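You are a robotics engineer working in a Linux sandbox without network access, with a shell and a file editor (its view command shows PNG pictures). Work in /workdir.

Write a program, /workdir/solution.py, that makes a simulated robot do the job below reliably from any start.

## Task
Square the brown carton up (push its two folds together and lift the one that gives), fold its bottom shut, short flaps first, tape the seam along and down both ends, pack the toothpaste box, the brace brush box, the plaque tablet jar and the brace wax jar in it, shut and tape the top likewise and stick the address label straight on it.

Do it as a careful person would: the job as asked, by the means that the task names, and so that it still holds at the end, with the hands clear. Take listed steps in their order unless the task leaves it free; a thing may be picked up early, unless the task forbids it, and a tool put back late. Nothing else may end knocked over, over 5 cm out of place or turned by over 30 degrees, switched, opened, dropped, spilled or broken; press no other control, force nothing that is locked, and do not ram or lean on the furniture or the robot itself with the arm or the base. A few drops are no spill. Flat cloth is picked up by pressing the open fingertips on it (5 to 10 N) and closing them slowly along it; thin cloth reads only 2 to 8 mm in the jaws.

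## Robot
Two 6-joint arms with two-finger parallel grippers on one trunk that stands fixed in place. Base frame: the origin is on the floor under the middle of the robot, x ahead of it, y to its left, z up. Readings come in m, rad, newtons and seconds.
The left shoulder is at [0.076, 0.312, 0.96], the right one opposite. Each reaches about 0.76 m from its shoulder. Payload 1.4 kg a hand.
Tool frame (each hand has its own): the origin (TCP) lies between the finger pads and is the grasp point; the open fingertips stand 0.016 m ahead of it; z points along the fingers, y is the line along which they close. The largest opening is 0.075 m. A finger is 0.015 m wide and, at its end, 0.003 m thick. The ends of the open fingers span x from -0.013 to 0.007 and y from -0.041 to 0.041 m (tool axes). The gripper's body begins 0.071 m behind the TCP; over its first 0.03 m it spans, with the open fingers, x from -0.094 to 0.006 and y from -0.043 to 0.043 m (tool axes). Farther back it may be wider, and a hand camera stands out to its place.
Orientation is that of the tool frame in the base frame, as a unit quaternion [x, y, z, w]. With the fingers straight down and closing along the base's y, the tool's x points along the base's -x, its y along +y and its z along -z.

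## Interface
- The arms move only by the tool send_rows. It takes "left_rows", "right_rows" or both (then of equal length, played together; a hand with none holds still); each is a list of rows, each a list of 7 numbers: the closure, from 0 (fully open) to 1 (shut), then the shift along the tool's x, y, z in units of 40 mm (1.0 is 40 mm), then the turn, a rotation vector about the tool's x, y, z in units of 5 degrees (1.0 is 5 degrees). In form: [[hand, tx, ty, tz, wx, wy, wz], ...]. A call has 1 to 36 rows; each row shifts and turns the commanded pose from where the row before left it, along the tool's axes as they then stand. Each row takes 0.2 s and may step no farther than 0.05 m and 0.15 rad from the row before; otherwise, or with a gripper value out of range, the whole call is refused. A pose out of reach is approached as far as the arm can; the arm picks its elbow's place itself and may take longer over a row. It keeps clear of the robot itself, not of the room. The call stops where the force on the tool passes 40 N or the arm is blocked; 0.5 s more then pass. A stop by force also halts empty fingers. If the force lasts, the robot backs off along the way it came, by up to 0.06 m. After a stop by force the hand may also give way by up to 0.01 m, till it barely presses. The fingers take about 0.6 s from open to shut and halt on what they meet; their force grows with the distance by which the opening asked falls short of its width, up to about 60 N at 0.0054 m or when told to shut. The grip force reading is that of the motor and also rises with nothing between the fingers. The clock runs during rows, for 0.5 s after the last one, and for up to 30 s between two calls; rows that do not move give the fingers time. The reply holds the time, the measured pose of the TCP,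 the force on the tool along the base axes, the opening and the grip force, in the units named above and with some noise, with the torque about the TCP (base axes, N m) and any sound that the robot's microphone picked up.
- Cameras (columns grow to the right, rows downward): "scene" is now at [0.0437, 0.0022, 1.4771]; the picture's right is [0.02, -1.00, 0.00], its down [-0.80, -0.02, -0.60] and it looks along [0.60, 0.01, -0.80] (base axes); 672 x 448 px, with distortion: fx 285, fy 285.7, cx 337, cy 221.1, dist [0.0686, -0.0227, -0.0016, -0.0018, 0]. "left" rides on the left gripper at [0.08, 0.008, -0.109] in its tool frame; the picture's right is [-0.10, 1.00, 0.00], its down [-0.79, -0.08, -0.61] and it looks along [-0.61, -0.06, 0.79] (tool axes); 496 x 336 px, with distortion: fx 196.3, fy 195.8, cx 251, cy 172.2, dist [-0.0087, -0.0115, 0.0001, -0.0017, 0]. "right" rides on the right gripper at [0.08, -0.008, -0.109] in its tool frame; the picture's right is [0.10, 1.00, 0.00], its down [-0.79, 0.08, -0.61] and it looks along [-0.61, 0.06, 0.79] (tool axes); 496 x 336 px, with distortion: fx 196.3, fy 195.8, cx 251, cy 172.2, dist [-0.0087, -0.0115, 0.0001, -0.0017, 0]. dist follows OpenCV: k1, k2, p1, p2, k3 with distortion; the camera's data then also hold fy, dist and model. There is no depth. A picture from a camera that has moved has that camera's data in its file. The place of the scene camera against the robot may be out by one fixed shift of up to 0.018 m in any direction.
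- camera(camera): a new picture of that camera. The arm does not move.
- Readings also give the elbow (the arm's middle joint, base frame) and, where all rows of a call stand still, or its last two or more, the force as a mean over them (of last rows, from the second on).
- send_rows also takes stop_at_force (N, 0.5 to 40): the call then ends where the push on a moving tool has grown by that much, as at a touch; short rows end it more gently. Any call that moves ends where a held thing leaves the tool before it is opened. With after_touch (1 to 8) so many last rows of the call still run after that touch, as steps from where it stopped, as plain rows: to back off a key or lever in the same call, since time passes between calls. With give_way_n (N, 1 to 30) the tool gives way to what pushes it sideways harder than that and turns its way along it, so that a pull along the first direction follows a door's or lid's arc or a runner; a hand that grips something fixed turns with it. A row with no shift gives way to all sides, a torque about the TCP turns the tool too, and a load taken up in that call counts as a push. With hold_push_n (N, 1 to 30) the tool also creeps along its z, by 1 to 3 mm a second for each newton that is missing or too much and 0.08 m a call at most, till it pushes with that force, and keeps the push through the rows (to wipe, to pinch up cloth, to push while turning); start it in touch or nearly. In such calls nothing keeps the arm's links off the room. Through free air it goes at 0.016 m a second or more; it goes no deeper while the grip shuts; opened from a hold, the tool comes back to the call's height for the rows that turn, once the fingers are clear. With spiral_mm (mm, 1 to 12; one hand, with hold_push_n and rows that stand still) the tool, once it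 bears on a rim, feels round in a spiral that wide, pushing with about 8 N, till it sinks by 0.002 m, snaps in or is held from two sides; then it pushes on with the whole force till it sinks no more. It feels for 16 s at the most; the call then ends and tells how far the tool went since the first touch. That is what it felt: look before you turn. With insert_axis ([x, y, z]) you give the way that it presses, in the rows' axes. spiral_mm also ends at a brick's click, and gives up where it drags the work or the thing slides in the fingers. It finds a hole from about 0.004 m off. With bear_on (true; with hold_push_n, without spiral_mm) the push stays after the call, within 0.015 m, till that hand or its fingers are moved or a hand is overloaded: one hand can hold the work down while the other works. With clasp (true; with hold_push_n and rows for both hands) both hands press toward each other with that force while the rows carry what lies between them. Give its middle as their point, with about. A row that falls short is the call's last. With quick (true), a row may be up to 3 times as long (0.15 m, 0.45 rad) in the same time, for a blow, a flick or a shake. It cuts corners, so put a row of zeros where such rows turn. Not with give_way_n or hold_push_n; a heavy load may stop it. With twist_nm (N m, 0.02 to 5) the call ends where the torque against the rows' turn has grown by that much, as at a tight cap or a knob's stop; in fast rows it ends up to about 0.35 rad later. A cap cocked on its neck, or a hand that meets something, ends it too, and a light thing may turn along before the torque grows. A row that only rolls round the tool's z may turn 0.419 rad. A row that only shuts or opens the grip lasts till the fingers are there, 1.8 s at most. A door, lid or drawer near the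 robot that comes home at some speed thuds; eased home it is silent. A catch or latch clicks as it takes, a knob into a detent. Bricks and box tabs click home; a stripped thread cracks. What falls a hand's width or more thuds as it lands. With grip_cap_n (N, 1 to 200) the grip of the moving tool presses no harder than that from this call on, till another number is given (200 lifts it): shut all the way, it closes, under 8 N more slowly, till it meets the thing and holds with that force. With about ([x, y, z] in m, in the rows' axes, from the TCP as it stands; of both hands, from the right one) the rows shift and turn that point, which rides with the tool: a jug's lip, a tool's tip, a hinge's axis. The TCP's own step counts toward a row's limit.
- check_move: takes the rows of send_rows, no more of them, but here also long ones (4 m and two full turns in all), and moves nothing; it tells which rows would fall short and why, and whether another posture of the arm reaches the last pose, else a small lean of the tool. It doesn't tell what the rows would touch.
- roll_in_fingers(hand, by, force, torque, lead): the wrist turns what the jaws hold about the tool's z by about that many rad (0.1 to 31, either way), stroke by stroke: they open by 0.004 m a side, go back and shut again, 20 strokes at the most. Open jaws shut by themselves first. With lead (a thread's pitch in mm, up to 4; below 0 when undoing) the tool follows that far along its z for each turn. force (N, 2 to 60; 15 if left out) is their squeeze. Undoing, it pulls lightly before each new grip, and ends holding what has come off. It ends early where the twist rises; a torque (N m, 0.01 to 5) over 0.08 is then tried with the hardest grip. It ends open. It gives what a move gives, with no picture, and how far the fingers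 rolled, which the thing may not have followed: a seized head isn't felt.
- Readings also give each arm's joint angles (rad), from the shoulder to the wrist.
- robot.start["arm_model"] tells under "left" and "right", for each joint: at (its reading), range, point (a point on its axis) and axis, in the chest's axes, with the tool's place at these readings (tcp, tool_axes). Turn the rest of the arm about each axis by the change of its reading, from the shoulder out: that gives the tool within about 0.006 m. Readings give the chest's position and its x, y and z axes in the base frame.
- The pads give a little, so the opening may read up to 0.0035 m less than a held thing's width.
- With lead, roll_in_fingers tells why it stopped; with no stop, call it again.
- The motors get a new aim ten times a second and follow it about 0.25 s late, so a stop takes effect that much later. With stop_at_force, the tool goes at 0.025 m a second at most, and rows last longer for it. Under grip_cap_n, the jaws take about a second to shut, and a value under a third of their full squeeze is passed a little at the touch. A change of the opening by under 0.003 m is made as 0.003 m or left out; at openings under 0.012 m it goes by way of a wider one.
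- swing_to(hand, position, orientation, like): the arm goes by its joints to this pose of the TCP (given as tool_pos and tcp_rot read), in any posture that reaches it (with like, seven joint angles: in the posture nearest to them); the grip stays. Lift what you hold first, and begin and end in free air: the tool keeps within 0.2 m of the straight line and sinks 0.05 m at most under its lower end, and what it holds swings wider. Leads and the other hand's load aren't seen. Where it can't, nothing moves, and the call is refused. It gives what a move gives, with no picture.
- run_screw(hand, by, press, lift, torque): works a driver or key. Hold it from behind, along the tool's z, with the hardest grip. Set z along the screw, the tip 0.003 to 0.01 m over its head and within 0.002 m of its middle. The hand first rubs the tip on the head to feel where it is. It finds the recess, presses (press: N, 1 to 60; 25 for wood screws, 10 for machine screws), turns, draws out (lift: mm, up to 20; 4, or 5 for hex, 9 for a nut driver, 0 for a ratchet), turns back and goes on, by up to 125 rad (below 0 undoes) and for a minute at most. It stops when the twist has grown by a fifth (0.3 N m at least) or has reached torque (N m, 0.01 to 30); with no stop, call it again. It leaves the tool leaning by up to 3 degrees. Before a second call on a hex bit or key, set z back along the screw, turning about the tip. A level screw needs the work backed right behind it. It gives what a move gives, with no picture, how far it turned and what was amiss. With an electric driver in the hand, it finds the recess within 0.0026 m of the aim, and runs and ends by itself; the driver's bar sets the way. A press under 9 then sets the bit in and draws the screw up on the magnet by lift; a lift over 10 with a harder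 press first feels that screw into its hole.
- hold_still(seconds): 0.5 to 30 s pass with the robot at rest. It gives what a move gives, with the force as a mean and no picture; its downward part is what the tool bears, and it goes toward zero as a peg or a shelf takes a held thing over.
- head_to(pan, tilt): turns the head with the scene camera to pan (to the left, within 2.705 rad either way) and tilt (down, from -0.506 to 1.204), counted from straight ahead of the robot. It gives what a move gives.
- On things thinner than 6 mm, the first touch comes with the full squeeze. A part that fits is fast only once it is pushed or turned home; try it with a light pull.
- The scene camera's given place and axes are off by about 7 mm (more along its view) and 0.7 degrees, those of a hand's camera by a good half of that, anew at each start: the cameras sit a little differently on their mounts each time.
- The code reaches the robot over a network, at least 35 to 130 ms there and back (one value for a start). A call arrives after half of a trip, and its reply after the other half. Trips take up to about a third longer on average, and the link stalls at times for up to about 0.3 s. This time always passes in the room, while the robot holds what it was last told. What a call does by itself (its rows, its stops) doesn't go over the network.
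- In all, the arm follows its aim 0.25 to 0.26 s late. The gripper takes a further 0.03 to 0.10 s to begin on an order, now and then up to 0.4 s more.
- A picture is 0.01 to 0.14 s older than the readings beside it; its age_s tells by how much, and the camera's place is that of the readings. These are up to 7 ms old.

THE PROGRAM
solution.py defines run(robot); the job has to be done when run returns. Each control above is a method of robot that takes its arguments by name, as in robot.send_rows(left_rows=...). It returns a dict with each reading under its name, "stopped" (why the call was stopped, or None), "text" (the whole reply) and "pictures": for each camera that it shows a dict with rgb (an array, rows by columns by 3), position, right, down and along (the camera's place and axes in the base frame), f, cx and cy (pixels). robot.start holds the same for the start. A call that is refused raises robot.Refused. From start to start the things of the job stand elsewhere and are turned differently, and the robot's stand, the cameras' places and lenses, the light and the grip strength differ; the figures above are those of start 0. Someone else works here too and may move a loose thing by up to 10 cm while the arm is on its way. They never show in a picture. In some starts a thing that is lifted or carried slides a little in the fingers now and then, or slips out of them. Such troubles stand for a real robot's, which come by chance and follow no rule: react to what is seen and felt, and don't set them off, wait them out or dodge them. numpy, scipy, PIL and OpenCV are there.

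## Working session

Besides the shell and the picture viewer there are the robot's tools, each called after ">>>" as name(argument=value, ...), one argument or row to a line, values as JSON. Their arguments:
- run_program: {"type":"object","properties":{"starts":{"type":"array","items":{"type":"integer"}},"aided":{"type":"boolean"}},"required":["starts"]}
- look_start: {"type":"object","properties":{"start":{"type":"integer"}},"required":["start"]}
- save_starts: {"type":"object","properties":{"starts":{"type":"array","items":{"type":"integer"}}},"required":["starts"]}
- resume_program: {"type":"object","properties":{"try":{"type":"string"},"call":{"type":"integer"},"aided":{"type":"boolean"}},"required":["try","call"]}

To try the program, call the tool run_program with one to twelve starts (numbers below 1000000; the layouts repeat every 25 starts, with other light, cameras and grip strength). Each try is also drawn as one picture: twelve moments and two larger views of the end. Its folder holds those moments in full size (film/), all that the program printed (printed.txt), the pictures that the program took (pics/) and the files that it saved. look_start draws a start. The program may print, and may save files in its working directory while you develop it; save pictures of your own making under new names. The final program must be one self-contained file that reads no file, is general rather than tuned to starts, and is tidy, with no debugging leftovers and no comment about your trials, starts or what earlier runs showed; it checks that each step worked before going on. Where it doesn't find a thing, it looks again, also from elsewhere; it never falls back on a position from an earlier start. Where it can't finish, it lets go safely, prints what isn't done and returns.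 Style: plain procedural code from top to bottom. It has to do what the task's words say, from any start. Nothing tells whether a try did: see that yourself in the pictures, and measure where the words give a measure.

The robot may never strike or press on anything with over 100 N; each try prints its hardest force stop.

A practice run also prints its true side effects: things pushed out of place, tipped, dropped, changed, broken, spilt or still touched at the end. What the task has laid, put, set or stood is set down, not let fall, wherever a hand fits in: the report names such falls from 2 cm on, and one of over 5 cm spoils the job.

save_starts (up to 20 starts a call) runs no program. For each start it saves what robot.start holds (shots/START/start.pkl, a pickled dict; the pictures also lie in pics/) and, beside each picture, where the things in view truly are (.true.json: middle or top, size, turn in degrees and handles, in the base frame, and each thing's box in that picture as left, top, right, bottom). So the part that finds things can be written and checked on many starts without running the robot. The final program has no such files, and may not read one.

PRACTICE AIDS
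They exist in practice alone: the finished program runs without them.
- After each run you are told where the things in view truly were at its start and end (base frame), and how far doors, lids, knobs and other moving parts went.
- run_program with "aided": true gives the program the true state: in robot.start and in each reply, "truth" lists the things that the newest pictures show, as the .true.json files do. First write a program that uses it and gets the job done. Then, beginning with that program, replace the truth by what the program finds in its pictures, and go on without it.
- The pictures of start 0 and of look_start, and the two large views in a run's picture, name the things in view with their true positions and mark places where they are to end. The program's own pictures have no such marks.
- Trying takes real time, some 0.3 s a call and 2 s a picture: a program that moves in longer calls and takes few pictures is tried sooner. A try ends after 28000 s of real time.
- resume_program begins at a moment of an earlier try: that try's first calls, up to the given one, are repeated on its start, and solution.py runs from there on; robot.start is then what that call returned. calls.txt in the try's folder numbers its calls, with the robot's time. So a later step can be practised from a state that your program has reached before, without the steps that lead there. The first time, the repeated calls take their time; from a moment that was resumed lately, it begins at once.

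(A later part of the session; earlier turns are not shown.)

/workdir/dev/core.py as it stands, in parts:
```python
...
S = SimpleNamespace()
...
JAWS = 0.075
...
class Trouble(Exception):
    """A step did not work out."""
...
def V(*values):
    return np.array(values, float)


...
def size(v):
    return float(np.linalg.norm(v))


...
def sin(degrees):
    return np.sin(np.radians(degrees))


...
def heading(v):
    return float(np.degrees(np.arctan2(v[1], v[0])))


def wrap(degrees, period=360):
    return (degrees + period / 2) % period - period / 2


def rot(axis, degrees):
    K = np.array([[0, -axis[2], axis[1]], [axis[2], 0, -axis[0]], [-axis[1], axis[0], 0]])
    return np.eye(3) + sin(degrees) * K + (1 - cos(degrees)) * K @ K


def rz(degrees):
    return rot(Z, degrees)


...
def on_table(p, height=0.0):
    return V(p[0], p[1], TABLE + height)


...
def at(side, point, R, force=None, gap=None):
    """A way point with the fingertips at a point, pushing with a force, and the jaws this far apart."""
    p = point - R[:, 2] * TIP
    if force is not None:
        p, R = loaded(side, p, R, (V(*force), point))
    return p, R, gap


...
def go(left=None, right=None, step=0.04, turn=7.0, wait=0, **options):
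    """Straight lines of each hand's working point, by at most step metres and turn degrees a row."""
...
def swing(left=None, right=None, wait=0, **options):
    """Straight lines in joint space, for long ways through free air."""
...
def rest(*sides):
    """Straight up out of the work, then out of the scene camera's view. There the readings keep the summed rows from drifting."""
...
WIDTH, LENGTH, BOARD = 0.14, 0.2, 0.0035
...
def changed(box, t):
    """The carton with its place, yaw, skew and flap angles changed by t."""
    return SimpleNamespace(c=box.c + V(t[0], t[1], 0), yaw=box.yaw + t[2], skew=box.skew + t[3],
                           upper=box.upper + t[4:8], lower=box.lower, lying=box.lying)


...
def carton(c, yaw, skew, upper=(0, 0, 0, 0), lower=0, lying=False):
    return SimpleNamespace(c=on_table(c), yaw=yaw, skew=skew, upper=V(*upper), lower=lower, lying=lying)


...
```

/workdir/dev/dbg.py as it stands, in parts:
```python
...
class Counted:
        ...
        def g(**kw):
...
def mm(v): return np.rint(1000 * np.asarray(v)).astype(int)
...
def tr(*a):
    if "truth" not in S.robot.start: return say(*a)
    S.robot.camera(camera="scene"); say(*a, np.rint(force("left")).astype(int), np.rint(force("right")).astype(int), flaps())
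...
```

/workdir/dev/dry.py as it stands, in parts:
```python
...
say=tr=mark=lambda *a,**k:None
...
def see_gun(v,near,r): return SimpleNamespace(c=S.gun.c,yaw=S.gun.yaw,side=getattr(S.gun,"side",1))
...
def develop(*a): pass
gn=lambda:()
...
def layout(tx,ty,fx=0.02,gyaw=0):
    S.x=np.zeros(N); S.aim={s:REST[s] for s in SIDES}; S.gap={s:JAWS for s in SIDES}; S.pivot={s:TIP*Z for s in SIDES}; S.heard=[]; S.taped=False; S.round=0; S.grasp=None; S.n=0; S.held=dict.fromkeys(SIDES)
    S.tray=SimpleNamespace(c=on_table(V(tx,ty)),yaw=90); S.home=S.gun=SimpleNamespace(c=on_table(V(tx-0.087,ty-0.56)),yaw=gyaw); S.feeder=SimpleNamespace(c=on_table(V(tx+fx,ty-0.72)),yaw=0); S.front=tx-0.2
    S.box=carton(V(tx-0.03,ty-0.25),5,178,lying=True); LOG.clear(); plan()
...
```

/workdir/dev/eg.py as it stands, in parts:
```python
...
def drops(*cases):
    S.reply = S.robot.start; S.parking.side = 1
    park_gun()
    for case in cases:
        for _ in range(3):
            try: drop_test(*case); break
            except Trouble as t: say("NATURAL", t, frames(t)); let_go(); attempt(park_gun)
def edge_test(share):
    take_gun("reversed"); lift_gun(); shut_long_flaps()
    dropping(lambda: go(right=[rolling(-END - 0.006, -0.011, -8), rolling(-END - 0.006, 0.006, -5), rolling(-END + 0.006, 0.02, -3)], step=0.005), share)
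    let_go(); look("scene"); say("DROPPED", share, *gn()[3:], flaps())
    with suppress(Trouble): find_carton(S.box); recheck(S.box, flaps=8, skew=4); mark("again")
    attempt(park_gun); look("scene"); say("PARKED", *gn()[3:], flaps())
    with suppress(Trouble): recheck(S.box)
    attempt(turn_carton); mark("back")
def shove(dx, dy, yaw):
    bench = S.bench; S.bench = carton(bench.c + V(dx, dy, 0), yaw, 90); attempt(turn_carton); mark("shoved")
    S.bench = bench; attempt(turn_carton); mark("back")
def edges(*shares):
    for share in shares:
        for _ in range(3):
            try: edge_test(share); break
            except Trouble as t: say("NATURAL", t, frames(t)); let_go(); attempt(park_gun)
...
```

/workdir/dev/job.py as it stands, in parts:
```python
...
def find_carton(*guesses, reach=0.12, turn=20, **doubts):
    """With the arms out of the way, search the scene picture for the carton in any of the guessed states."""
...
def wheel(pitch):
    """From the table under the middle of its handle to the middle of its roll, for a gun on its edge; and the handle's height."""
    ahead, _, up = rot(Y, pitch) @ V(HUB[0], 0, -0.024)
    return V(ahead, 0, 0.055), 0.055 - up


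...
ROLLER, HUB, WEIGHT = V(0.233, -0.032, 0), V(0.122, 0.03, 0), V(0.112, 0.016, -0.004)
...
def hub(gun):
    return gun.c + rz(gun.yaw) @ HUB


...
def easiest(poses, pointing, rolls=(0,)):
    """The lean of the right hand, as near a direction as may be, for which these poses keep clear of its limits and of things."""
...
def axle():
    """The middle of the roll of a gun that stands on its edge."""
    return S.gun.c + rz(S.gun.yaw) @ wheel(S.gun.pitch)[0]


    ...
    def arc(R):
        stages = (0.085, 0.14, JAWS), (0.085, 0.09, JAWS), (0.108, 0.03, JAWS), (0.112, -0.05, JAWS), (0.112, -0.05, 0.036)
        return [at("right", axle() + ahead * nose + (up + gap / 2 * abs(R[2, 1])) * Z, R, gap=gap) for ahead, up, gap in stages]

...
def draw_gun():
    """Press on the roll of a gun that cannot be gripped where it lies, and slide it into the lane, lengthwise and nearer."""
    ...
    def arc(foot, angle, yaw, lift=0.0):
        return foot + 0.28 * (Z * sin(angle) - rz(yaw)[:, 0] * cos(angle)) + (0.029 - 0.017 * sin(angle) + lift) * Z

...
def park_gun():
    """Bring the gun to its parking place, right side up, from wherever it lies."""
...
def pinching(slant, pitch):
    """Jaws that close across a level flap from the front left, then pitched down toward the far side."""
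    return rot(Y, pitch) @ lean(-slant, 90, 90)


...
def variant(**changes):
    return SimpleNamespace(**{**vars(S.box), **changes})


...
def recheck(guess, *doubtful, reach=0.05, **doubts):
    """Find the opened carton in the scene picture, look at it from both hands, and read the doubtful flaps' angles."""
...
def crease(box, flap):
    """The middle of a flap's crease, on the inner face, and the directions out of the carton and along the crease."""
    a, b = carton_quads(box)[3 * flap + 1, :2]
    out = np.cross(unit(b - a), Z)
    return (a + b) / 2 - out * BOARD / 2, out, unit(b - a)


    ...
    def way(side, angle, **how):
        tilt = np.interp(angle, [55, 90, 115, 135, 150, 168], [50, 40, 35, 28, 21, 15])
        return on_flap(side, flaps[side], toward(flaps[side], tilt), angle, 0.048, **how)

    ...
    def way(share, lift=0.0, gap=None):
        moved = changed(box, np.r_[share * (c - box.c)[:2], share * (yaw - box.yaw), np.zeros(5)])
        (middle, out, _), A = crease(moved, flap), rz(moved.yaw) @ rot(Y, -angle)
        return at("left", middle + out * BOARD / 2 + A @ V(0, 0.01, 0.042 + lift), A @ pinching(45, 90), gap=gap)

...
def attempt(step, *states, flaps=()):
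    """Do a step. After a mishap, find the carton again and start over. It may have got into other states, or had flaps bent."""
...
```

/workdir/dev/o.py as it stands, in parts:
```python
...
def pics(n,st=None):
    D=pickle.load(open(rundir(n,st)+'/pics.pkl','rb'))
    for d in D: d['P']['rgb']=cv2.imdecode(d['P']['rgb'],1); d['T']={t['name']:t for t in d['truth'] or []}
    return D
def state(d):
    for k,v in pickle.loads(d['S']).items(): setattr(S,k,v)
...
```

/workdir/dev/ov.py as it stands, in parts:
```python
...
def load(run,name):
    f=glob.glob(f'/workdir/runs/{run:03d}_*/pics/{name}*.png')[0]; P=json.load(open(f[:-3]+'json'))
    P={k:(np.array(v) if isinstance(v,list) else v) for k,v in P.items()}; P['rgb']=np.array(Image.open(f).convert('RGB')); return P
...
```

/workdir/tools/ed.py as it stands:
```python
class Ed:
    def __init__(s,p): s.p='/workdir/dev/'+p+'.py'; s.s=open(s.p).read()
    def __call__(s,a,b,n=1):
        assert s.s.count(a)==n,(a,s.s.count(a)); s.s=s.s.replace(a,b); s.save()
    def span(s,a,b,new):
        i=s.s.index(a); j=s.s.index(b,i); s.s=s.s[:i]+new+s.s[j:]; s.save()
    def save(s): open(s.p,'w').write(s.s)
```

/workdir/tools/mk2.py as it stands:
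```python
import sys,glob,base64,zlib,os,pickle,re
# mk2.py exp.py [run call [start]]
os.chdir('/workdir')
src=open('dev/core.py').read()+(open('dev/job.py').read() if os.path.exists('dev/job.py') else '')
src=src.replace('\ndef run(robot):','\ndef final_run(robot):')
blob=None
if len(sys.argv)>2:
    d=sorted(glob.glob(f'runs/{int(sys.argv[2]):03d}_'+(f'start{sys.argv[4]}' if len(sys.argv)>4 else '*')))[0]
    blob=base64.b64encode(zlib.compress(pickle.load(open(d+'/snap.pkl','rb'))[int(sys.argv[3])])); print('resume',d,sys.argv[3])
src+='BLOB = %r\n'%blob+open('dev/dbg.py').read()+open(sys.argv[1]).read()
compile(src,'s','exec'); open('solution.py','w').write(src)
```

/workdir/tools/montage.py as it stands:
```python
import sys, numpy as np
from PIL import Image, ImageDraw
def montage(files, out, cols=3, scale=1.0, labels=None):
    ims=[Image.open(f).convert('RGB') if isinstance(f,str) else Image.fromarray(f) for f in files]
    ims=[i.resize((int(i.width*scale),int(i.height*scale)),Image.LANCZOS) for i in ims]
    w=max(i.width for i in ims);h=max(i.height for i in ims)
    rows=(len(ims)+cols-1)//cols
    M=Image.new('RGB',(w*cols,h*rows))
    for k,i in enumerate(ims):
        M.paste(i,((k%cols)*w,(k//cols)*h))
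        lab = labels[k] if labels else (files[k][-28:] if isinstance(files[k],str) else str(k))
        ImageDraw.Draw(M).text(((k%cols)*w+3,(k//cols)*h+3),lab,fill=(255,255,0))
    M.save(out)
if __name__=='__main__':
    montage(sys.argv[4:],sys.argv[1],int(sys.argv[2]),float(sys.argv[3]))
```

View /workdir/tmp/m.png

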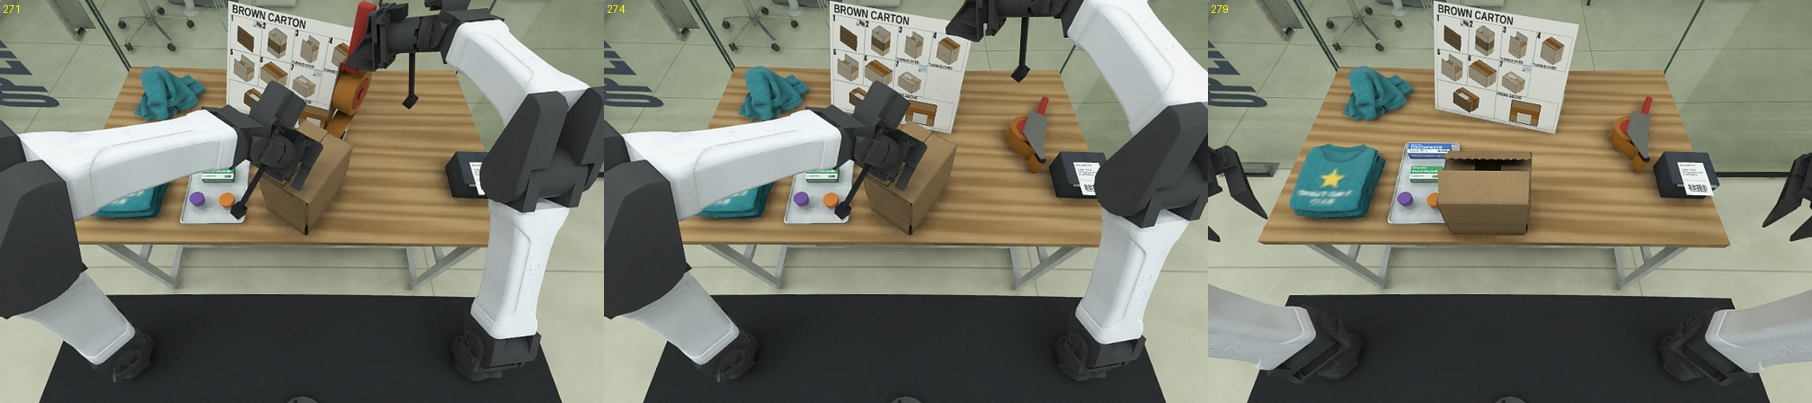

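```bash
cd /workdir && python3 - <<'EOF'
import sys; sys.path.insert(0,'tools')
from ed import Ed
e=Ed('core')
e('def rest(*sides):','def rest(*sides, height=0.985):')
e('np.arange(p[2], 0.985, 0.02)','np.arange(p[2], height, 0.02)')
e=Ed('job')
e('''                go(**{side: (p - 0.05 * R[:, 2], R)}, step=0.02)
        with suppress(Trouble):
            rest(side)
''','''                go(**{side: [(p, R), (p + 0.05 * (Z if R[2, 2] < -0.6 else -R[:, 2]), R)]}, step=0.012)
        with suppress(Trouble):
            rest(side, height=1.05)
''')
e('''find_carton(S.box, *[variant(**state) for state in states]).skew''','''find_carton(S.box, *[variant(**state) for state in states], turn=40).skew''')
e('''    def way(share, lift=0.0, gap=None):
        moved = changed(box, np.r_[share * (c - box.c)[:2], share * (yaw - box.yaw), np.zeros(5)])
        (middle, out, _), A = crease(moved, flap), rz(moved.yaw) @ rot(Y, -angle)
        return at("left", middle + out * BOARD / 2 + A @ V(0, 0.01, 0.042 + lift), A @ pinching(45, 90), gap=gap)
''','''    def way(share, lift=0.0, gap=None):
        moved = changed(box, np.r_[share * (c - box.c)[:2], share * (yaw - box.yaw), np.zeros(5)])
        (middle, out, _), A = crease(moved, flap), rz(moved.yaw) @ rot(Y, -angle)
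        point = middle + out * BOARD / 2 + A @ V(0, 0.01, 0.042 + lift) + 0.06 * sin(angle) * (lift > 0.05) * Z
        return at("left", point, A @ pinching(45, 90), gap=gap)
''')
e('''    go(left=way(0), step=0.015)
''','''    go(left=[way(0, 0.045), way(0)], step=0.015)
''')
e('''    go(left=way(1, 0.07), step=0.02)
''','''    go(left=[way(1, 0.045), way(1, 0.07)], step=0.02)
''')
EOF
sed -i 's/with suppress(Trouble): find_carton(S.box); recheck/with suppress(Trouble): find_carton(S.box, turn=40); recheck/; s/    attempt(park_gun); look("scene"); say("PARKED", \*gn()\[3:\], flaps())\n    with suppress(Trouble): recheck(S.box)\n    attempt/XX/' dev/drop.py
(cat dev/drop.py; cat <<'EOF'
def main():
    S.reply = S.robot.start; S.parking.side = 1
    park_gun(); recheck(S.box); shove(-0.02, 0.035, 27); edges(0.7, 0.1, 0.95, 0.5)
EOF
) > dev/eg.py; python3 tools/mk2.py dev/eg.py 110 204 21
cat > tmp/dl2.sh <<'EOF'
grep -v "sight\|scene \[\|ways\|seat\|then\|lean\|straddle \| low " runs/$1_*/log.txt | sed 's/np.float64//g; s/ \(BBF\|FBF\|LBF\|LW\|RBF\)=[0-9]*//g; s/\[ */[/g; s/  */ /g; s/\[(.*)\]//; s/array//' | cut -c1-150 | awk '{k=$0; sub(/^\[[0-9]*\]/,"",k); if(!(k in s)) print; s[k]=1}' | head -${2:-80}
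EOF
```

```text
resume runs/110_start21 204
```

>>> resume_program(
  try="110_start21",
  call=204,
  aided=true,
)

```text
start 21: the program ran to its end; ended at 861 s after 235 calls; force stops 0; side effects: none; picture: runs/125_start21/film.png
truly, at the start (base frame, m): brown carton middle [0.479, -0.009, 0.742], turned -76.0 degrees; toothpaste box middle [0.607, 0.251, 0.759], turned -89.0 degrees; brown carton inside top [0.436, -0.02, 0.813], turned -76.0 degrees; brace brush box middle [0.524, 0.25, 0.755], turned -89.0 degrees; plaque tablet jar middle [0.428, 0.288, 0.764], turned -89.0 degrees; brace wax jar middle [0.43, 0.21, 0.76], turned -89.0 degrees; address label middle [0.476, -0.485, 0.815], turned -92.0 degrees; folded teal t-shirt middle [0.494, 0.482, 0.792], turned -90.0 degrees; folded teal t-shirt middle [0.495, 0.483, 0.771], turned -89.0 degrees; brown carton back bottom flap middle [0.43, -0.166, 0.751], turned to 0.0 degrees (shut 90.0, open 0.0); folded teal t-shirt middle [0.499, 0.476, 0.75], turned -91.0 degrees; brown carton front bottom flap middle [0.395, -0.031, 0.742], turned to 0.0 degrees (shut 90.0, open 0.0); brown carton left bottom flap middle [0.392, -0.001, 0.748], turned to 0.0 degrees (shut 90.0, open 0.0); brown carton back wall middle [0.513, -0.145, 0.751], turned to 178.0 degrees (shut 90.0, open 0.0); brown carton left wall middle [0.471, 0.02, 0.748], turned to 2.0 degrees (shut 90.0, open 0.0); brown carton back top flap middle [0.597, -0.124, 0.751], turned to 0.0 degrees (shut 90.0, open 0.0)
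truly, at the end (base frame, m): brown carton middle [0.426, -0.066, 0.861], turned -32.0 degrees; toothpaste box middle [0.607, 0.251, 0.759], turned -89.0 degrees; brace brush box middle [0.524, 0.25, 0.755], turned -89.0 degrees; plaque tablet jar middle [0.428, 0.288, 0.764], turned -89.0 degrees; brace wax jar middle [0.43, 0.21, 0.76], turned -89.0 degrees; address label middle [0.476, -0.485, 0.815], turned -92.0 degrees; folded teal t-shirt middle [0.494, 0.482, 0.792], turned -90.0 degrees; folded teal t-shirt middle [0.495, 0.483, 0.771], turned -89.0 degrees; label feeder middle [0.507, -0.486, 0.777], turned -92.0 degrees; folded teal t-shirt middle [0.499, 0.476, 0.75], turned -91.0 degrees; white goods tray middle [0.509, 0.249, 0.745], turned -89.0 degrees
truly, parts that move: brown carton back bottom flap turns from 90 (shut) to 0 (open) degrees: 0 at the start, 0 to 90.2 on the way, 52.8 at the end; brown carton front bottom flap turns from 90 (shut) to 0 (open) degrees: 0 at the start, 0 to 90.4 on the way, 53.2 at the end; brown carton left bottom flap turns from 90 (shut) to 0 (open) degrees: 0 at the start, 0 to 91.4 on the way, 91.4 at the end; brown carton back wall turns from 90 (shut) to 0 (open) degrees: 178 at the start, 92.7 to 178 on the way, 92.8 at the end; brown carton left wall turns from 90 (shut) to 0 (open) degrees: 2 at the start, 2 to 87.3 on the way, 87.2 at the end; brown carton back top flap turns from 90 (shut) to 0 (open) degrees: 0 at the start, 0 to 1.2 on the way, 0.8 at the end; brown carton right bottom flap turns from 90 (shut) to 0 (open) degrees: 91.4 at the start, 91.4 to 91.4 on the way, 91.4 at the end; brown carton left top flap turns from 90 (shut) to 0 (open) degrees: 0 at the start, 0 to 0 on the way, 0 at the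 end
[439] FAILED Trouble('the tape gun lies out of reach') ['main:2152', 'edges:2149', 'attempt:1961', 'park_gun:1077', 'draw_gun:1013', 'easiest:960', 'require:30']
```

```bash
cd /workdir && bash tmp/dl2.sh 125
```

```text
[205] gun scene (([332, -414]), 48, 1, 0) 
[227] MARK shoved [435 32] yaw 30.5 skew 92.1 [49 90 53 91] err [-8 0 0] |[380 -2 861] -60 90
[243] MARK back [458 -6] yaw 58.1 skew 92.2 [48 90 54 92] err [-8 0 0] |[426 -66 861] -32 90
[260] !! heard: thud
[267] DROPPED 0.7 [640 -111 1005] 145.0 90 [0.844, 1.166] [637 -110 1100] |[426 -66 861] -32 90
[274] MARK again [457 -6] yaw 58.0 skew 92.1 [53 90 53 91] err [-9 0 0] |[426 -66 861] -32 90
[275] gun scene (([842, -245]), 156, 0, -21) 
[275] tow [731 -195 795]
[278] straddled [616 -151 775] 36.1 0 [783 -227 821] 164.0 90 [0.687, 0.955] [851 -246 885] [-1 0 0] [-2 0 1] RTF=2 |[426 -66 861] -32 90
[280] pinched [621 -158 774] 0.0 40 [818 -214 817] -176.0 90 [0.694, 0.94] [895 -209 873] [1 0 0] [-1 -1 0] RTF=2 |[426 -66 861] -32 90
[282] towed [482 -280 773] 0.0 41 [818 -214 817] -176.0 90 [0.694, 0.94] [895 -209 873] [1 1 1] [1 1 -1] RTF=2 |[426 -66 861] -32 90
[286] gun scene (([879, -218]), -180, 0, 25) 
[286] tow [779 -218 795]
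[289] straddled [665 -219 781] 54.3 0 [817 -214 818] -176.0 90 [0.693, 0.942] [893 -209 875] [0 0 0] [-1 0 2] RTF=2 |[426 -66 861] -32 90
[291] pinched [681 -216 801] 23.2 16 [826 -216 815] -180.0 90 [0.704, 0.927] [908 -216 864] [0 1 0] [1 0 1] RTF=2 |[426 -66 861] -32 90
[293] towed [520 -279 810] 23.6 17 [667 -276 812] -178.0 90 [0.714, 0.91] [753 -273 852] [0 1 1] [3 1 2] RTF=2 |[426 -66 861] -32 90
[297] gun scene (([716, -280]), -180, 0, 25) 
[297] topple [616 -280 795] [-0. 1. -0.] -0.196 -0.216
[301] toppled [609 -239 861] 0.0 0 [653 -149 769] -161.0 0 [0.74, 0.798] [736 -103 769] [1 0 0] [0 0 -1] RTF=2 |[426 -66 861] -32 90
[305] gun scene (([722, -109]), -165, 1, 0) 
[305] draw [629 -153 797] [0 -129 0] -18
[311] on roll [-2 1 -3] [0 0 0] [1 1 10] RTF=2 |[426 -66 861] -32 90
[313] drawn [-3 -132 -4] [0 0 0] [2 4 10] RTF=2 |[426 -66 861] -32 90
[317] gun scene (([730, -250]), -180, 1, 0) 
[317] draw [619 -271 797] [-140 -8 0] -4
[323] on roll [-2 1 -1] [0 0 0] [-2 0 9] RTF=2 |[426 -66 861] -32 90
[325] drawn [-150 -10 -1] [0 1 0] [5 0 11] RTF=2 |[426 -66 861] -32 90
[329] gun scene (([585, -267]), -180, 1, 0) 
[343] gun scene (([338, -402]), 48, 1, 0) 
[344] PARKED [391 -326 769] 54.0 0 [0.74, 0.798] [349 -412 769] |[426 -66 861] -32 90
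[350] MARK back [458 -6] yaw 58.1 skew 92.0 [53 90 53 91] err [-8 1 0] |[426 -66 861] -32 90
[374] DROPPED 0.1 [639 -110 1006] 158.0 89 [0.845, 1.168] [637 -105 1101] |[426 -66 861] -32 90
[381] MARK again [458 -6] yaw 57.6 skew 91.9 [53 91 54 91] err [-8 1 0] |[426 -66 861] -32 90
[382] gun scene (([824, -236]), 96, 1, 0) 
[382] MISHAP the tape gun lies out of reach park_gun:1077 draw_gun:1013 easiest:960
[390] MARK again [459 -6] yaw 57.6 skew 92.1 [53 90 53 92] err [-7 1 0] |[426 -66 861] -32 90
[399] MARK again [459 -6] yaw 57.7 skew 92.2 [53 90 53 91] err [-8 1 0] |[426 -66 861] -32 90
[408] MARK again [459 -6] yaw 57.7 skew 92.2 [53 90 54 91] err [-7 1 0] |[426 -66 861] -32 90
[410] NATURAL the tape gun lies out of reach edges:2148 edge_test:2139 park_gun:1077 draw_gun:1013 easiest:960
[419] MARK again [459 -6] yaw 57.6 skew 92.1 [53 90 53 91] err [-7 0 0] |[426 -66 861] -32 90
[428] MARK again [459 -6] yaw 57.6 skew 92.1 [53 90 53 91] err [-8 1 0] |[426 -66 861] -32 90
[437] MARK again [459 -6] yaw 57.6 skew 92.2 [53 90 54 91] err [-7 1 0] |[426 -66 861] -32 90
[439] FAILED Trouble('the tape gun lies out of reach') ['main:2152', 'edges:2149', 'attempt:1961', 'park_gun:1077', 'draw_gun:1013', 'easiest:960', 'r
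```

```bash
cd /workdir && cat > tmp/crop.py <<'EOF'
exec(open('/workdir/dev/o.py').read())
run,start=map(int,sys.argv[1:3]); ns=list(map(int,sys.argv[3:])); D=[d for d in pics(run,start) if d['n'] in ns]
montage([d['P']['rgb'][20:290,270:600] if d['name']=='scene' else cv2.resize(d['P']['rgb'],(330,224)) for d in D],'/workdir/tmp/m.png',min(len(D),3),1.4,[str(d['n']) for d in D])
EOF
python3 tmp/crop.py 125 21 275 278 280 289 291 382
```

```text
(no output)
```

View /workdir/tmp/m.png

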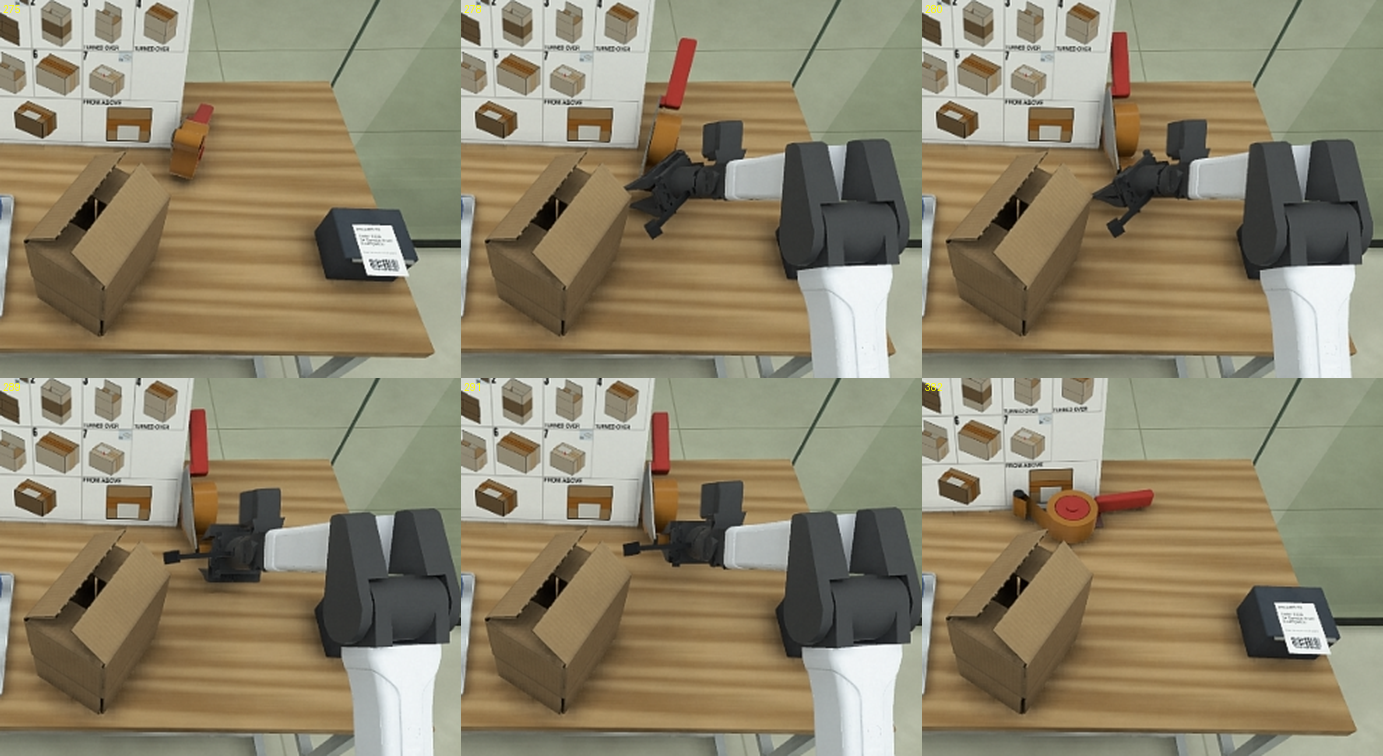

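```bash
cd /workdir && python3 - <<'EOF'
import sys; sys.path.insert(0,'tools')
from ed import Ed
e=Ed('job')
e('''    return gun.c + rz(gun.yaw) @ HUB
''','''    """The place on the table under the middle of the gun's roll."""
    return gun.c + rz(gun.yaw) @ (HUB * V(1, gun.side, 0) if gun.side else wheel(gun.pitch)[0] * V(1, 1, 0))
''')
e('''def axle():
    """The middle of the roll of a gun that stands on its edge."""
    return S.gun.c + rz(S.gun.yaw) @ wheel(S.gun.pitch)[0]


''','')
e('''V(ahead, 0, 0.055), 0.055 - up''','''V(ahead, 0.0075, 0.055), 0.055 - up''')
e('''for y in (0, 0.015)]''','''for y in (-0.0075, 0.0075)]''')
e('''        stages = (0.085, 0.14, JAWS), (0.085, 0.09, JAWS), (0.108, 0.03, JAWS), (0.112, -0.05, JAWS), (0.112, -0.05, 0.036)
        return [at("right", axle() + ahead * nose + (up + gap / 2 * abs(R[2, 1])) * Z, R, gap=gap) for ahead, up, gap in stages]

    nose = rz(S.gun.yaw)[:, 0]
    R = easiest(arc, -nose - 1.5 * Z, (90, -90)); say("  tow", mm(axle()))
    swing(right=arc(R)[0])
    go(right=arc(R)[1:], step=0.01); tr("straddled", *gn())
''','''        R = R @ rz(wrap(heading(G[:, 1] @ R), 180))
        stages = (0.085, 0.195, JAWS), (0.085, 0.145, JAWS), (0.108, 0.085, JAWS), (0.112, 0.005, JAWS), (0.112, 0.005, 0.036)
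        return [at("right", hub(S.gun) + G @ V(ahead, 0, up + gap / 2 * abs(R[2, 1])), R, gap=gap) for ahead, up, gap in stages]

    G = rz(S.gun.yaw + 4)
    above, *down = arc(easiest(arc, -2 * G[:, 0] - 3 * Z, (90, -90))); say("  tow", mm(hub(S.gun)), np.round(above[1][:, 2], 2))
    swing(right=above)
    go(right=down, step=0.01); tr("straddled", *gn())
''')
e('''90 * np.sign(R[1, 0]))''','''90 * np.sign(above[1][1, 0]))''')
e('''        stages = (-0.065, 0.17), (-0.065, 0.012), (0.045, 0.055), (0.025, 0.17)
        return [at("right", axle() + along''','''        stages = (-0.065, 0.225), (-0.065, 0.067), (0.045, 0.11), (0.025, 0.225)
        return [at("right", hub(S.gun) + along''')
e('''say("  topple", mm(axle()),''','''say("  topple", mm(hub(S.gun)),''')
e('''elif axle()[0] >''','''elif hub(gun)[0] >''')
e('''    R = easiest(lambda R: [press''','''    if start[0] > 0.72:
        start, shift, turn = hub(S.gun) + V(-0.03, 0, 0.055), V(-0.11, np.clip(aside, -0.05, 0.05), 0), 0
    R = easiest(lambda R: [press''')
EOF
cat > tmp/t.py <<'EOF'
exec(open('/workdir/dev/o.py').read()); say=lambda *a:None
for i,d in enumerate(pickle.load(open('/workdir/tmp/guns.pkl','rb'))):
    t=d['T'].get('red tape gun')
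    if t and 80<t['tilt']<100:
        state(d); v=develop('scene',d['P']); g=see_gun(v,V(0.55,-0.2),0.45); n=rz(t['yaw'])[:,1]; c=V(*t['centre'])+V(-0.008,0,0)
        print(i,mm((hub(g)-c)@n),mm((hub(g)+0.11*rz(g.yaw+4)[:,0]-c)@n),end=' | ')
EOF
python3 tmp/t.py
cat > tmp/t.py <<'EOF'
exec(open('/workdir/dev/dry.py').read())
def require(c,w):
    if not c: raise Trouble(w)
layout(0.5,0.25); S.box=carton(S.bench.c,54,90,upper=(50,90,50,90))
print()
for x in (0.62,0.68,0.715,0.76,0.8,0.84):
    row=''
    for y in (0.05,-0.05,-0.13,-0.22,-0.35,-0.5):
        for yaw in (100,180):
            S.gun=SimpleNamespace(c=on_table(V(x,y,0)-rz(yaw)@HUB),yaw=yaw,side=1); rest()
            try: draw_gun(); row+='.'
            except Trouble: row+='X'
        row+=' '
    print(x,row)
EOF
python3 tmp/t.py
```

```text
9 4 2 | 10 13 30 | 11 12 27 | 12 11 20 | 13 14 21 | 14 19 36 | 15 8 5 | 16 7 7 | 19 5 3 | 20 11 5 | 22 3 2 | 
0.62 XX .. .. .. .. .. 
0.68 X. .. .. .. .. .. 
0.715 XX .. .. .. .. XX 
0.76 XX .. .. .. .. .. 
0.8 XX .. .. .. .. XX 
0.84 XX XX XX .. .. XX 
```

```bash
cd /workdir && python3 - <<'EOF'
import sys; sys.path.insert(0,'tools')
from ed import Ed
e=Ed('job')
e('''V(ahead, 0.0075, 0.055), 0.055 - up''','''V(ahead, 0, 0.055), 0.055 - up''')
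e('''for y in (-0.0075, 0.0075)]''','''for y in (0, 0.015)]''')
e('G = rz(S.gun.yaw + 4)','G = rz(S.gun.yaw)')
e('if start[0] > 0.72:','if size(start[:2] - V(0.06, -0.3)) > 0.66:')
EOF
(cat dev/drop.py; cat <<'EOF'
def main():
    S.reply = S.robot.start; S.parking.side = S.home.side = 1
    park_gun(); recheck(S.box); edges(0.1, 0.7, 0.95, 0.4, 0.8)
EOF
) > dev/eg.py; python3 tools/mk2.py dev/eg.py 110 204 21
```

```text
resume runs/110_start21 204
```

>>> resume_program(
  try="110_start21",
  call=204,
  aided=false,
)

```text
start 21: the program ran to its end; ended at 788 s after 201 calls; force stops 0; side effects: none; picture: runs/126_start21/film.png
truly, at the start (base frame, m): brown carton middle [0.479, -0.009, 0.742], turned -76.0 degrees; toothpaste box middle [0.607, 0.251, 0.759], turned -89.0 degrees; brown carton inside top [0.436, -0.02, 0.813], turned -76.0 degrees; brace brush box middle [0.524, 0.25, 0.755], turned -89.0 degrees; plaque tablet jar middle [0.428, 0.288, 0.764], turned -89.0 degrees; brace wax jar middle [0.43, 0.21, 0.76], turned -89.0 degrees; address label middle [0.476, -0.485, 0.815], turned -92.0 degrees; folded teal t-shirt middle [0.494, 0.482, 0.792], turned -90.0 degrees; folded teal t-shirt middle [0.495, 0.483, 0.771], turned -89.0 degrees; brown carton back bottom flap middle [0.43, -0.166, 0.751], turned to 0.0 degrees (shut 90.0, open 0.0); folded teal t-shirt middle [0.499, 0.476, 0.75], turned -91.0 degrees; brown carton front bottom flap middle [0.395, -0.031, 0.742], turned to 0.0 degrees (shut 90.0, open 0.0); brown carton left bottom flap middle [0.392, -0.001, 0.748], turned to 0.0 degrees (shut 90.0, open 0.0); brown carton back wall middle [0.513, -0.145, 0.751], turned to 178.0 degrees (shut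 90.0, open 0.0); brown carton left wall middle [0.471, 0.02, 0.748], turned to 2.0 degrees (shut 90.0, open 0.0); brown carton back top flap middle [0.597, -0.124, 0.751], turned to 0.0 degrees (shut 90.0, open 0.0)
truly, at the end (base frame, m): brown carton middle [0.429, -0.059, 0.861], turned -35.0 degrees; toothpaste box middle [0.607, 0.251, 0.759], turned -89.0 degrees; brace brush box middle [0.524, 0.25, 0.755], turned -89.0 degrees; plaque tablet jar middle [0.428, 0.288, 0.764], turned -89.0 degrees; brace wax jar middle [0.43, 0.21, 0.76], turned -89.0 degrees; address label middle [0.476, -0.485, 0.815], turned -92.0 degrees; folded teal t-shirt middle [0.494, 0.482, 0.792], turned -90.0 degrees; folded teal t-shirt middle [0.495, 0.483, 0.771], turned -89.0 degrees; label feeder middle [0.507, -0.486, 0.777], turned -92.0 degrees; folded teal t-shirt middle [0.499, 0.476, 0.75], turned -91.0 degrees; white goods tray middle [0.509, 0.249, 0.745], turned -89.0 degrees
truly, parts that move: brown carton back bottom flap turns from 90 (shut) to 0 (open) degrees: 0 at the start, 0 to 89.8 on the way, 52.6 at the end; brown carton front bottom flap turns from 90 (shut) to 0 (open) degrees: 0 at the start, 0 to 90.4 on the way, 53.2 at the end; brown carton left bottom flap turns from 90 (shut) to 0 (open) degrees: 0 at the start, 0 to 91.4 on the way, 91.4 at the end; brown carton back wall turns from 90 (shut) to 0 (open) degrees: 178 at the start, 92.7 to 178 on the way, 92.8 at the end; brown carton left wall turns from 90 (shut) to 0 (open) degrees: 2 at the start, 2 to 87.3 on the way, 87.2 at the end; brown carton back top flap turns from 90 (shut) to 0 (open) degrees: 0 at the start, -0.3 to 1 on the way, 0.1 at the end; brown carton right bottom flap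 turns from 90 (shut) to 0 (open) degrees: 91.4 at the start, 91.4 to 91.4 on the way, 91.4 at the end; brown carton left top flap turns from 90 (shut) to 0 (open) degrees: 0 at the start, 0 to 0 on the way, 0 at the end
[405] FAILED Trouble('the tape gun lies out of reach') ['main:2151', 'edges:2148', 'attempt:1960', 'park_gun:1076', 'draw_gun:1012', 'easiest:961', 'require:30']
```

```bash
cd /workdir && bash tmp/dl2.sh 126 | grep -v "MARK\|on roll"
```

```text
[205] gun scene (([332, -414]), 48, 1, 0) 
[227] !! heard: thud
[234] DROPPED 0.1 
[242] gun scene (([762, -425]), 159, -1, 0) 
[242] draw [663 -370 797] [0 88 0] 21
[248] drawn [-6 89 -1]
[252] gun scene (([712, -418]), 117, -1, 0) 
[252] draw [684 -327 797] [-138 25 0] 35
[258] drawn [-143 29 0]
[262] gun scene (([626, -358]), 153, -1, 0) 
[262] draw [534 -292 797] [-106 11 0] 27
[268] drawn [-129 11 -3]
[272] gun scene (([519, -326]), 168, -1, 0) 
[274] gun right (([513, -327]), 162, -1, 0) [(0.88), (1.31), (1.0), 0]
[288] gun scene (([338, -402]), 54, -1, 0) 
[294] raised [319 -426 1014] 22.0 14
[295] hangs [325 -411 1052] 22.0 14
[297] turned [425 -284 1066] 21.7 52
[301] laid [355 -283 768] 22.0 12
[305] gun scene (([429, -274]), -6, 1, 0) 
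[318] gun scene (([334, -418]), 48, 1, 0) 
[319] PARKED 
[348] DROPPED 0.7 
[356] gun scene (([708, 88]), 51, -1, 0) 
[356] MISHAP the tape gun lies out of reach park_gun:1076 draw_gun:1012 easiest:961
[372] gun scene (([708, 88]), 54, -1, 0) 
[380] NATURAL the tape gun lies out of reach edges:2147 edge_test:2138 park_gun:1076 draw_gun:1012 easiest:961
[405] FAILED Trouble('the tape gun lies out of reach') ['main:2151', 'edges:2148', 'attempt:1960', 'park_gun:1076', 'draw_gun:1012', 'easiest:961', 'r
```

```bash
cd /workdir && (cat dev/drop.py; cat <<'EOF'
def main():
    S.reply = S.robot.start; S.parking.side = S.home.side = 1
    attempt(park_gun); say("PARKED"); recheck(S.box); edges(0.1, 0.3, 0.95, 0.5)
EOF
) > dev/eg.py; python3 tools/mk2.py dev/eg.py 125 274 21
```

```text
resume runs/125_start21 274
```

>>> resume_program(
  try="125_start21",
  call=274,
  aided=false,
)

```text
start 21: the program ran to its end; ended at 578 s after 25 calls; force stops 0; side effects: none; picture: runs/127_start21/film.png
truly, at the start (base frame, m): brown carton middle [0.479, -0.009, 0.742], turned -76.0 degrees; toothpaste box middle [0.607, 0.251, 0.759], turned -89.0 degrees; brown carton inside top [0.436, -0.02, 0.813], turned -76.0 degrees; brace brush box middle [0.524, 0.25, 0.755], turned -89.0 degrees; plaque tablet jar middle [0.428, 0.288, 0.764], turned -89.0 degrees; brace wax jar middle [0.43, 0.21, 0.76], turned -89.0 degrees; address label middle [0.476, -0.485, 0.815], turned -92.0 degrees; folded teal t-shirt middle [0.494, 0.482, 0.792], turned -90.0 degrees; folded teal t-shirt middle [0.495, 0.483, 0.771], turned -89.0 degrees; brown carton back bottom flap middle [0.43, -0.166, 0.751], turned to 0.0 degrees (shut 90.0, open 0.0); folded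 teal t-shirt middle [0.499, 0.476, 0.75], turned -91.0 degrees; brown carton front bottom flap middle [0.395, -0.031, 0.742], turned to 0.0 degrees (shut 90.0, open 0.0); brown carton left bottom flap middle [0.392, -0.001, 0.748], turned to 0.0 degrees (shut 90.0, open 0.0); brown carton back wall middle [0.513, -0.145, 0.751], turned to 178.0 degrees (shut 90.0, open 0.0); brown carton left wall middle [0.471, 0.02, 0.748], turned to 2.0 degrees (shut 90.0, open 0.0); brown carton back top flap middle [0.597, -0.124, 0.751], turned to 0.0 degrees (shut 90.0, open 0.0)
truly, at the end (base frame, m): brown carton middle [0.427, -0.067, 0.861], turned -32.0 degrees; toothpaste box middle [0.607, 0.251, 0.759], turned -89.0 degrees; brace brush box middle [0.524, 0.25, 0.755], turned -89.0 degrees; plaque tablet jar middle [0.428, 0.288, 0.764], turned -89.0 degrees; brace wax jar middle [0.43, 0.21, 0.76], turned -89.0 degrees; address label middle [0.476, -0.485, 0.815], turned -92.0 degrees; folded teal t-shirt middle [0.494, 0.482, 0.792], turned -90.0 degrees; folded teal t-shirt middle [0.495, 0.483, 0.771], turned -89.0 degrees; label feeder middle [0.507, -0.486, 0.777], turned -92.0 degrees; folded teal t-shirt middle [0.499, 0.476, 0.75], turned -91.0 degrees; white goods tray middle [0.509, 0.249, 0.745], turned -89.0 degrees
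truly, parts that move: brown carton back bottom flap turns from 90 (shut) to 0 (open) degrees: 0 at the start, 0 to 90.1 on the way, 52.6 at the end; brown carton front bottom flap turns from 90 (shut) to 0 (open) degrees: 0 at the start, 0 to 90.4 on the way, 53.2 at the end; brown carton left bottom flap turns from 90 (shut) to 0 (open) degrees: 0 at the start, 0 to 91.3 on the way, 91.3 at the end; brown carton back wall turns from 90 (shut) to 0 (open) degrees: 178 at the start, 92.7 to 178 on the way, 92.8 at the end; brown carton left wall turns from 90 (shut) to 0 (open) degrees: 2 at the start, 2 to 87.3 on the way, 87.2 at the end; brown carton back top flap turns from 90 (shut) to 0 (open) degrees: 0 at the start, 0 to 1.2 on the way, 0.9 at the end; brown carton right bottom flap turns from 90 (shut) to 0 (open) degrees: 91.4 at the start, 91.4 to 91.4 on the way, 91.4 at the end; brown carton left top flap turns from 90 (shut) to 0 (open) degrees: 0 at the start, 0 to 0 on the way, -0 at the end
[299] FAILED Trouble('the tape gun lies out of reach') ['main:2151', 'attempt:1960', 'park_gun:1076', 'draw_gun:1012', 'easiest:961', 'require:30']
```

```bash
cd /workdir && bash tmp/dl2.sh 127 120 | grep -v "MARK\|on roll\|drawn\|raised\|hangs\|turned\|laid"
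```

```text
[275] gun scene (([721, 102]), 30, -1, 0) 
[275] MISHAP the tape gun lies out of reach park_gun:1076 draw_gun:1012 easiest:961
[291] gun scene (([730, 120]), 30, -1, 0) 
[299] FAILED Trouble('the tape gun lies out of reach') ['main:2151', 'attempt:1960', 'park_gun:1076', 'draw_gun:1012', 'easiest:961', 'require:30']
```

```bash
cd /workdir && (cat dev/drop.py; cat <<'EOF'
def main():
    S.home.side = 1
    drops(("near", 0.9), ("near", 0.6), ("near", 0.75), ("near", 0.97))
EOF
) > dev/eg.py; python3 tools/mk2.py dev/eg.py 110 204 21
```

```text
resume runs/110_start21 204
```

>>> resume_program(
  try="110_start21",
  call=204,
  aided=false,
)

```text
start 21: the program ran to its end; ended at 1129 s after 342 calls; force stops 0; side effects: pk carton is still touched; pk carton front bottom is still touched; pk gun was dropped, not set down; picture: runs/128_start21/film.png
truly, at the start (base frame, m): brown carton middle [0.479, -0.009, 0.742], turned -76.0 degrees; toothpaste box middle [0.607, 0.251, 0.759], turned -89.0 degrees; brown carton inside top [0.436, -0.02, 0.813], turned -76.0 degrees; brace brush box middle [0.524, 0.25, 0.755], turned -89.0 degrees; plaque tablet jar middle [0.428, 0.288, 0.764], turned -89.0 degrees; brace wax jar middle [0.43, 0.21, 0.76], turned -89.0 degrees; address label middle [0.476, -0.485, 0.815], turned -92.0 degrees; folded teal t-shirt middle [0.494, 0.482, 0.792], turned -90.0 degrees; folded teal t-shirt middle [0.495, 0.483, 0.771], turned -89.0 degrees; brown carton back bottom flap middle [0.43, -0.166, 0.751], turned to 0.0 degrees (shut 90.0, open 0.0); folded teal t-shirt middle [0.499, 0.476, 0.75], turned -91.0 degrees; brown carton front bottom flap middle [0.395, -0.031, 0.742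], turned to 0.0 degrees (shut 90.0, open 0.0); brown carton left bottom flap middle [0.392, -0.001, 0.748], turned to 0.0 degrees (shut 90.0, open 0.0); brown carton back wall middle [0.513, -0.145, 0.751], turned to 178.0 degrees (shut 90.0, open 0.0); brown carton left wall middle [0.471, 0.02, 0.748], turned to 2.0 degrees (shut 90.0, open 0.0); brown carton back top flap middle [0.597, -0.124, 0.751], turned to 0.0 degrees (shut 90.0, open 0.0)
truly, at the end (base frame, m): brown carton middle [0.193, 0.03, 0.789], turned -90.0 degrees; toothpaste box middle [0.607, 0.253, 0.759], turned -91.0 degrees; brown carton inside top [0.221, 0.03, 0.869], turned -90.0 degrees; brace brush box middle [0.524, 0.253, 0.755], turned -91.0 degrees; plaque tablet jar middle [0.429, 0.292, 0.764], turned -90.0 degrees; brace wax jar middle [0.429, 0.214, 0.76], turned -90.0 degrees; address label middle [0.476, -0.485, 0.815], turned -92.0 degrees; red tape gun middle [0.383, -0.339, 0.769], turned 53.0 degrees; folded teal t-shirt middle [0.494, 0.482, 0.792], turned -90.0 degrees; folded teal t-shirt middle [0.495, 0.483, 0.771], turned -89.0 degrees; label feeder middle [0.507, -0.486, 0.777], turned -92.0 degrees; folded teal t-shirt middle [0.499, 0.476, 0.75], turned -91.0 degrees; brown carton left wall middle [0.249, 0.129, 0.834], turned to 87.2 degrees (shut 90.0, open 0.0); brown carton left bottom flap middle [0.219, 0.093, 0.869], turned to 91.1 degrees (shut 90.0, open 0.0); brown carton left top flap middle [0.3, 0.128, 0.769], turned to 0.4 degrees (shut 90.0, open 0.0); brown carton right wall middle [0.249, -0.075, 0.834], turned to 87.2 degrees (shut 90.0, open 0.0)
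truly, parts that move: brown carton back bottom flap turns from 90 (shut) to 0 (open) degrees: 0 at the start, 0 to 48.8 on the way, 48.4 at the end; brown carton front bottom flap turns from 90 (shut) to 0 (open) degrees: 0 at the start, 0 to 53.2 on the way, 52.9 at the end; brown carton left bottom flap turns from 90 (shut) to 0 (open) degrees: 0 at the start, 0 to 91.3 on the way, 91.1 at the end; brown carton back wall turns from 90 (shut) to 0 (open) degrees: 178 at the start, 92.8 to 178 on the way, 92.8 at the end; brown carton left wall turns from 90 (shut) to 0 (open) degrees: 2 at the start, 2 to 87.2 on the way, 87.2 at the end; brown carton back top flap turns from 90 (shut) to 0 (open) degrees: 0 at the start, 0 to 1 on the way, 0.9 at the end; brown carton front top flap turns from 90 (shut) to 0 (open) degrees: -1 at the start, -1 to -0.8 on the way, -0.8 at the end; brown carton right wall turns from 90 (shut) to 0 (open) degrees: 87.2 at the start, 87.2 to 87.2 on the way, 87.2 at the end
```

```bash
cd /workdir && bash tmp/dl2.sh 128 140 | grep -v "MARK\|on roll\|drawn\|raised\|hangs\|turned\|laid\|thud"
```

```text
[205] gun scene (([332, -414]), 48, 1, 0) 
[219] DROPPED near 0.9 
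[220] gun scene (([856, -402]), 171, -1, 0) 
[220] draw [710 -354 795] [-110 50 0] 0
[230] gun scene (([712, -434]), 147, -1, 0) 
[230] draw [627 -360 797] [0 78 0] 33
[240] gun scene (([663, -423]), 114, -1, 0) 
[240] draw [641 -327 797] [-137 30 0] 35
[250] gun scene (([586, -362]), 150, -1, 0) 
[252] gun right (([578, -364]), 144, -1, 0) [(0.88), (1.31), (1.0), 0]
[266] gun scene (([343, -407]), 54, -1, 0) 
[283] gun scene (([429, -278]), -9, 1, 0) 
[296] gun scene (([333, -416]), 48, 1, 0) 
[297] PARKED 
[317] DROPPED near 0.6 
[318] gun scene (([809, -326]), 147, 0, -21) 
[318] tow [706 -259 740] [0.55 -0.15 -0.82]
[320] straddled [606 -197 774] 36.1 1
[321] pinched [621 -201 794] 18.2 16
[322] towed [508 -276 799] 17.9 16
[326] gun scene (([723, -279]), 168, 0, -3) 
[326] topple [603 -253 740] [-0.21 -0.98 0. ] -0.28 -0.203
[329] toppled [583 -288 856] 0.0 41
[333] gun scene (([726, -270]), -153, 0, -21) 
[333] topple [616 -325 740] [-0.45 0.89 -0. ] -0.177 -0.248
[336] toppled [590 -287 865] 0.0 40
[340] gun scene (([685, -171]), -177, 1, 0) 
[340] draw [584 -195 797] [0 -86 0] -6
[350] gun scene (([686, -244]), -177, 1, 0) 
[350] draw [573 -267 797] [-139 -14 0] -4
[360] gun scene (([546, -258]), -180, 1, 0) 
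[374] gun scene (([338, -407]), 48, 1, 0) 
[395] DROPPED near 0.75 
[396] gun scene (([728, -384]), 135, 0, -21) 
[396] topple [641 -298 740] [-0.71 -0.71 0. ] -0.229 -0.169
[399] toppled [602 -327 864] 0.0 40
[403] gun scene (([726, -373]), 171, 0, -21) 
[403] topple [605 -354 740] [0.16 0.99 -0. ] -0.22 -0.337
[406] toppled [602 -297 859] 0.0 41
[410] gun scene (([639, -482]), 87, 0, -21) 
[410] topple [645 -360 740] [-1. 0.05 0. ] -0.223 -0.109
[413] toppled [591 -353 862] 0.0 41
[417] gun scene (([636, -470]), 102, 0, -21) 
[417] topple [610 -350 740] [-0.98 -0.21 0. ] -0.132 -0.115
[420] toppled [558 -355 862] 0.0 41
[424] gun scene (([626, -461]), 117, 0, -21) 
[424] topple [571 -352 740] [0.89 0.45 -0. ] -0.064 -0.125
[427] toppled [600 -332 863] 0.0 41
[431] gun scene (([726, -401]), 99, 1, 0) 
[431] draw [691 -306 797] [-139 13 0] 35
[441] gun scene (([626, -342]), 132, 1, 0) 
[441] draw [549 -282 797] [-121 1 0] 35
[451] gun scene (([525, -304]), 156, 1, 0) 
[465] gun scene (([343, -407]), 48, 1, 0) 
[486] DROPPED near 0.97 
[487] gun scene (([726, -384]), 168, -1, 0) 
[487] draw [619 -346 797] [-133 45 0] 12
[496] MISHAP the carton is not to be seen park_gun:1081 find_carton:629
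[498] gun scene (([586, -389]), 153, -1, 0) 
[500] gun right (([587, -393]), 150, -1, 0) [(0.88), (1.31), (1.0), 0]
[514] gun scene (([338, -414]), 57, -1, 0) 
[531] gun scene (([428, -275]), -6, 1, 0) 
[544] gun scene (([334, -414]), 48, 1, 0) 
```

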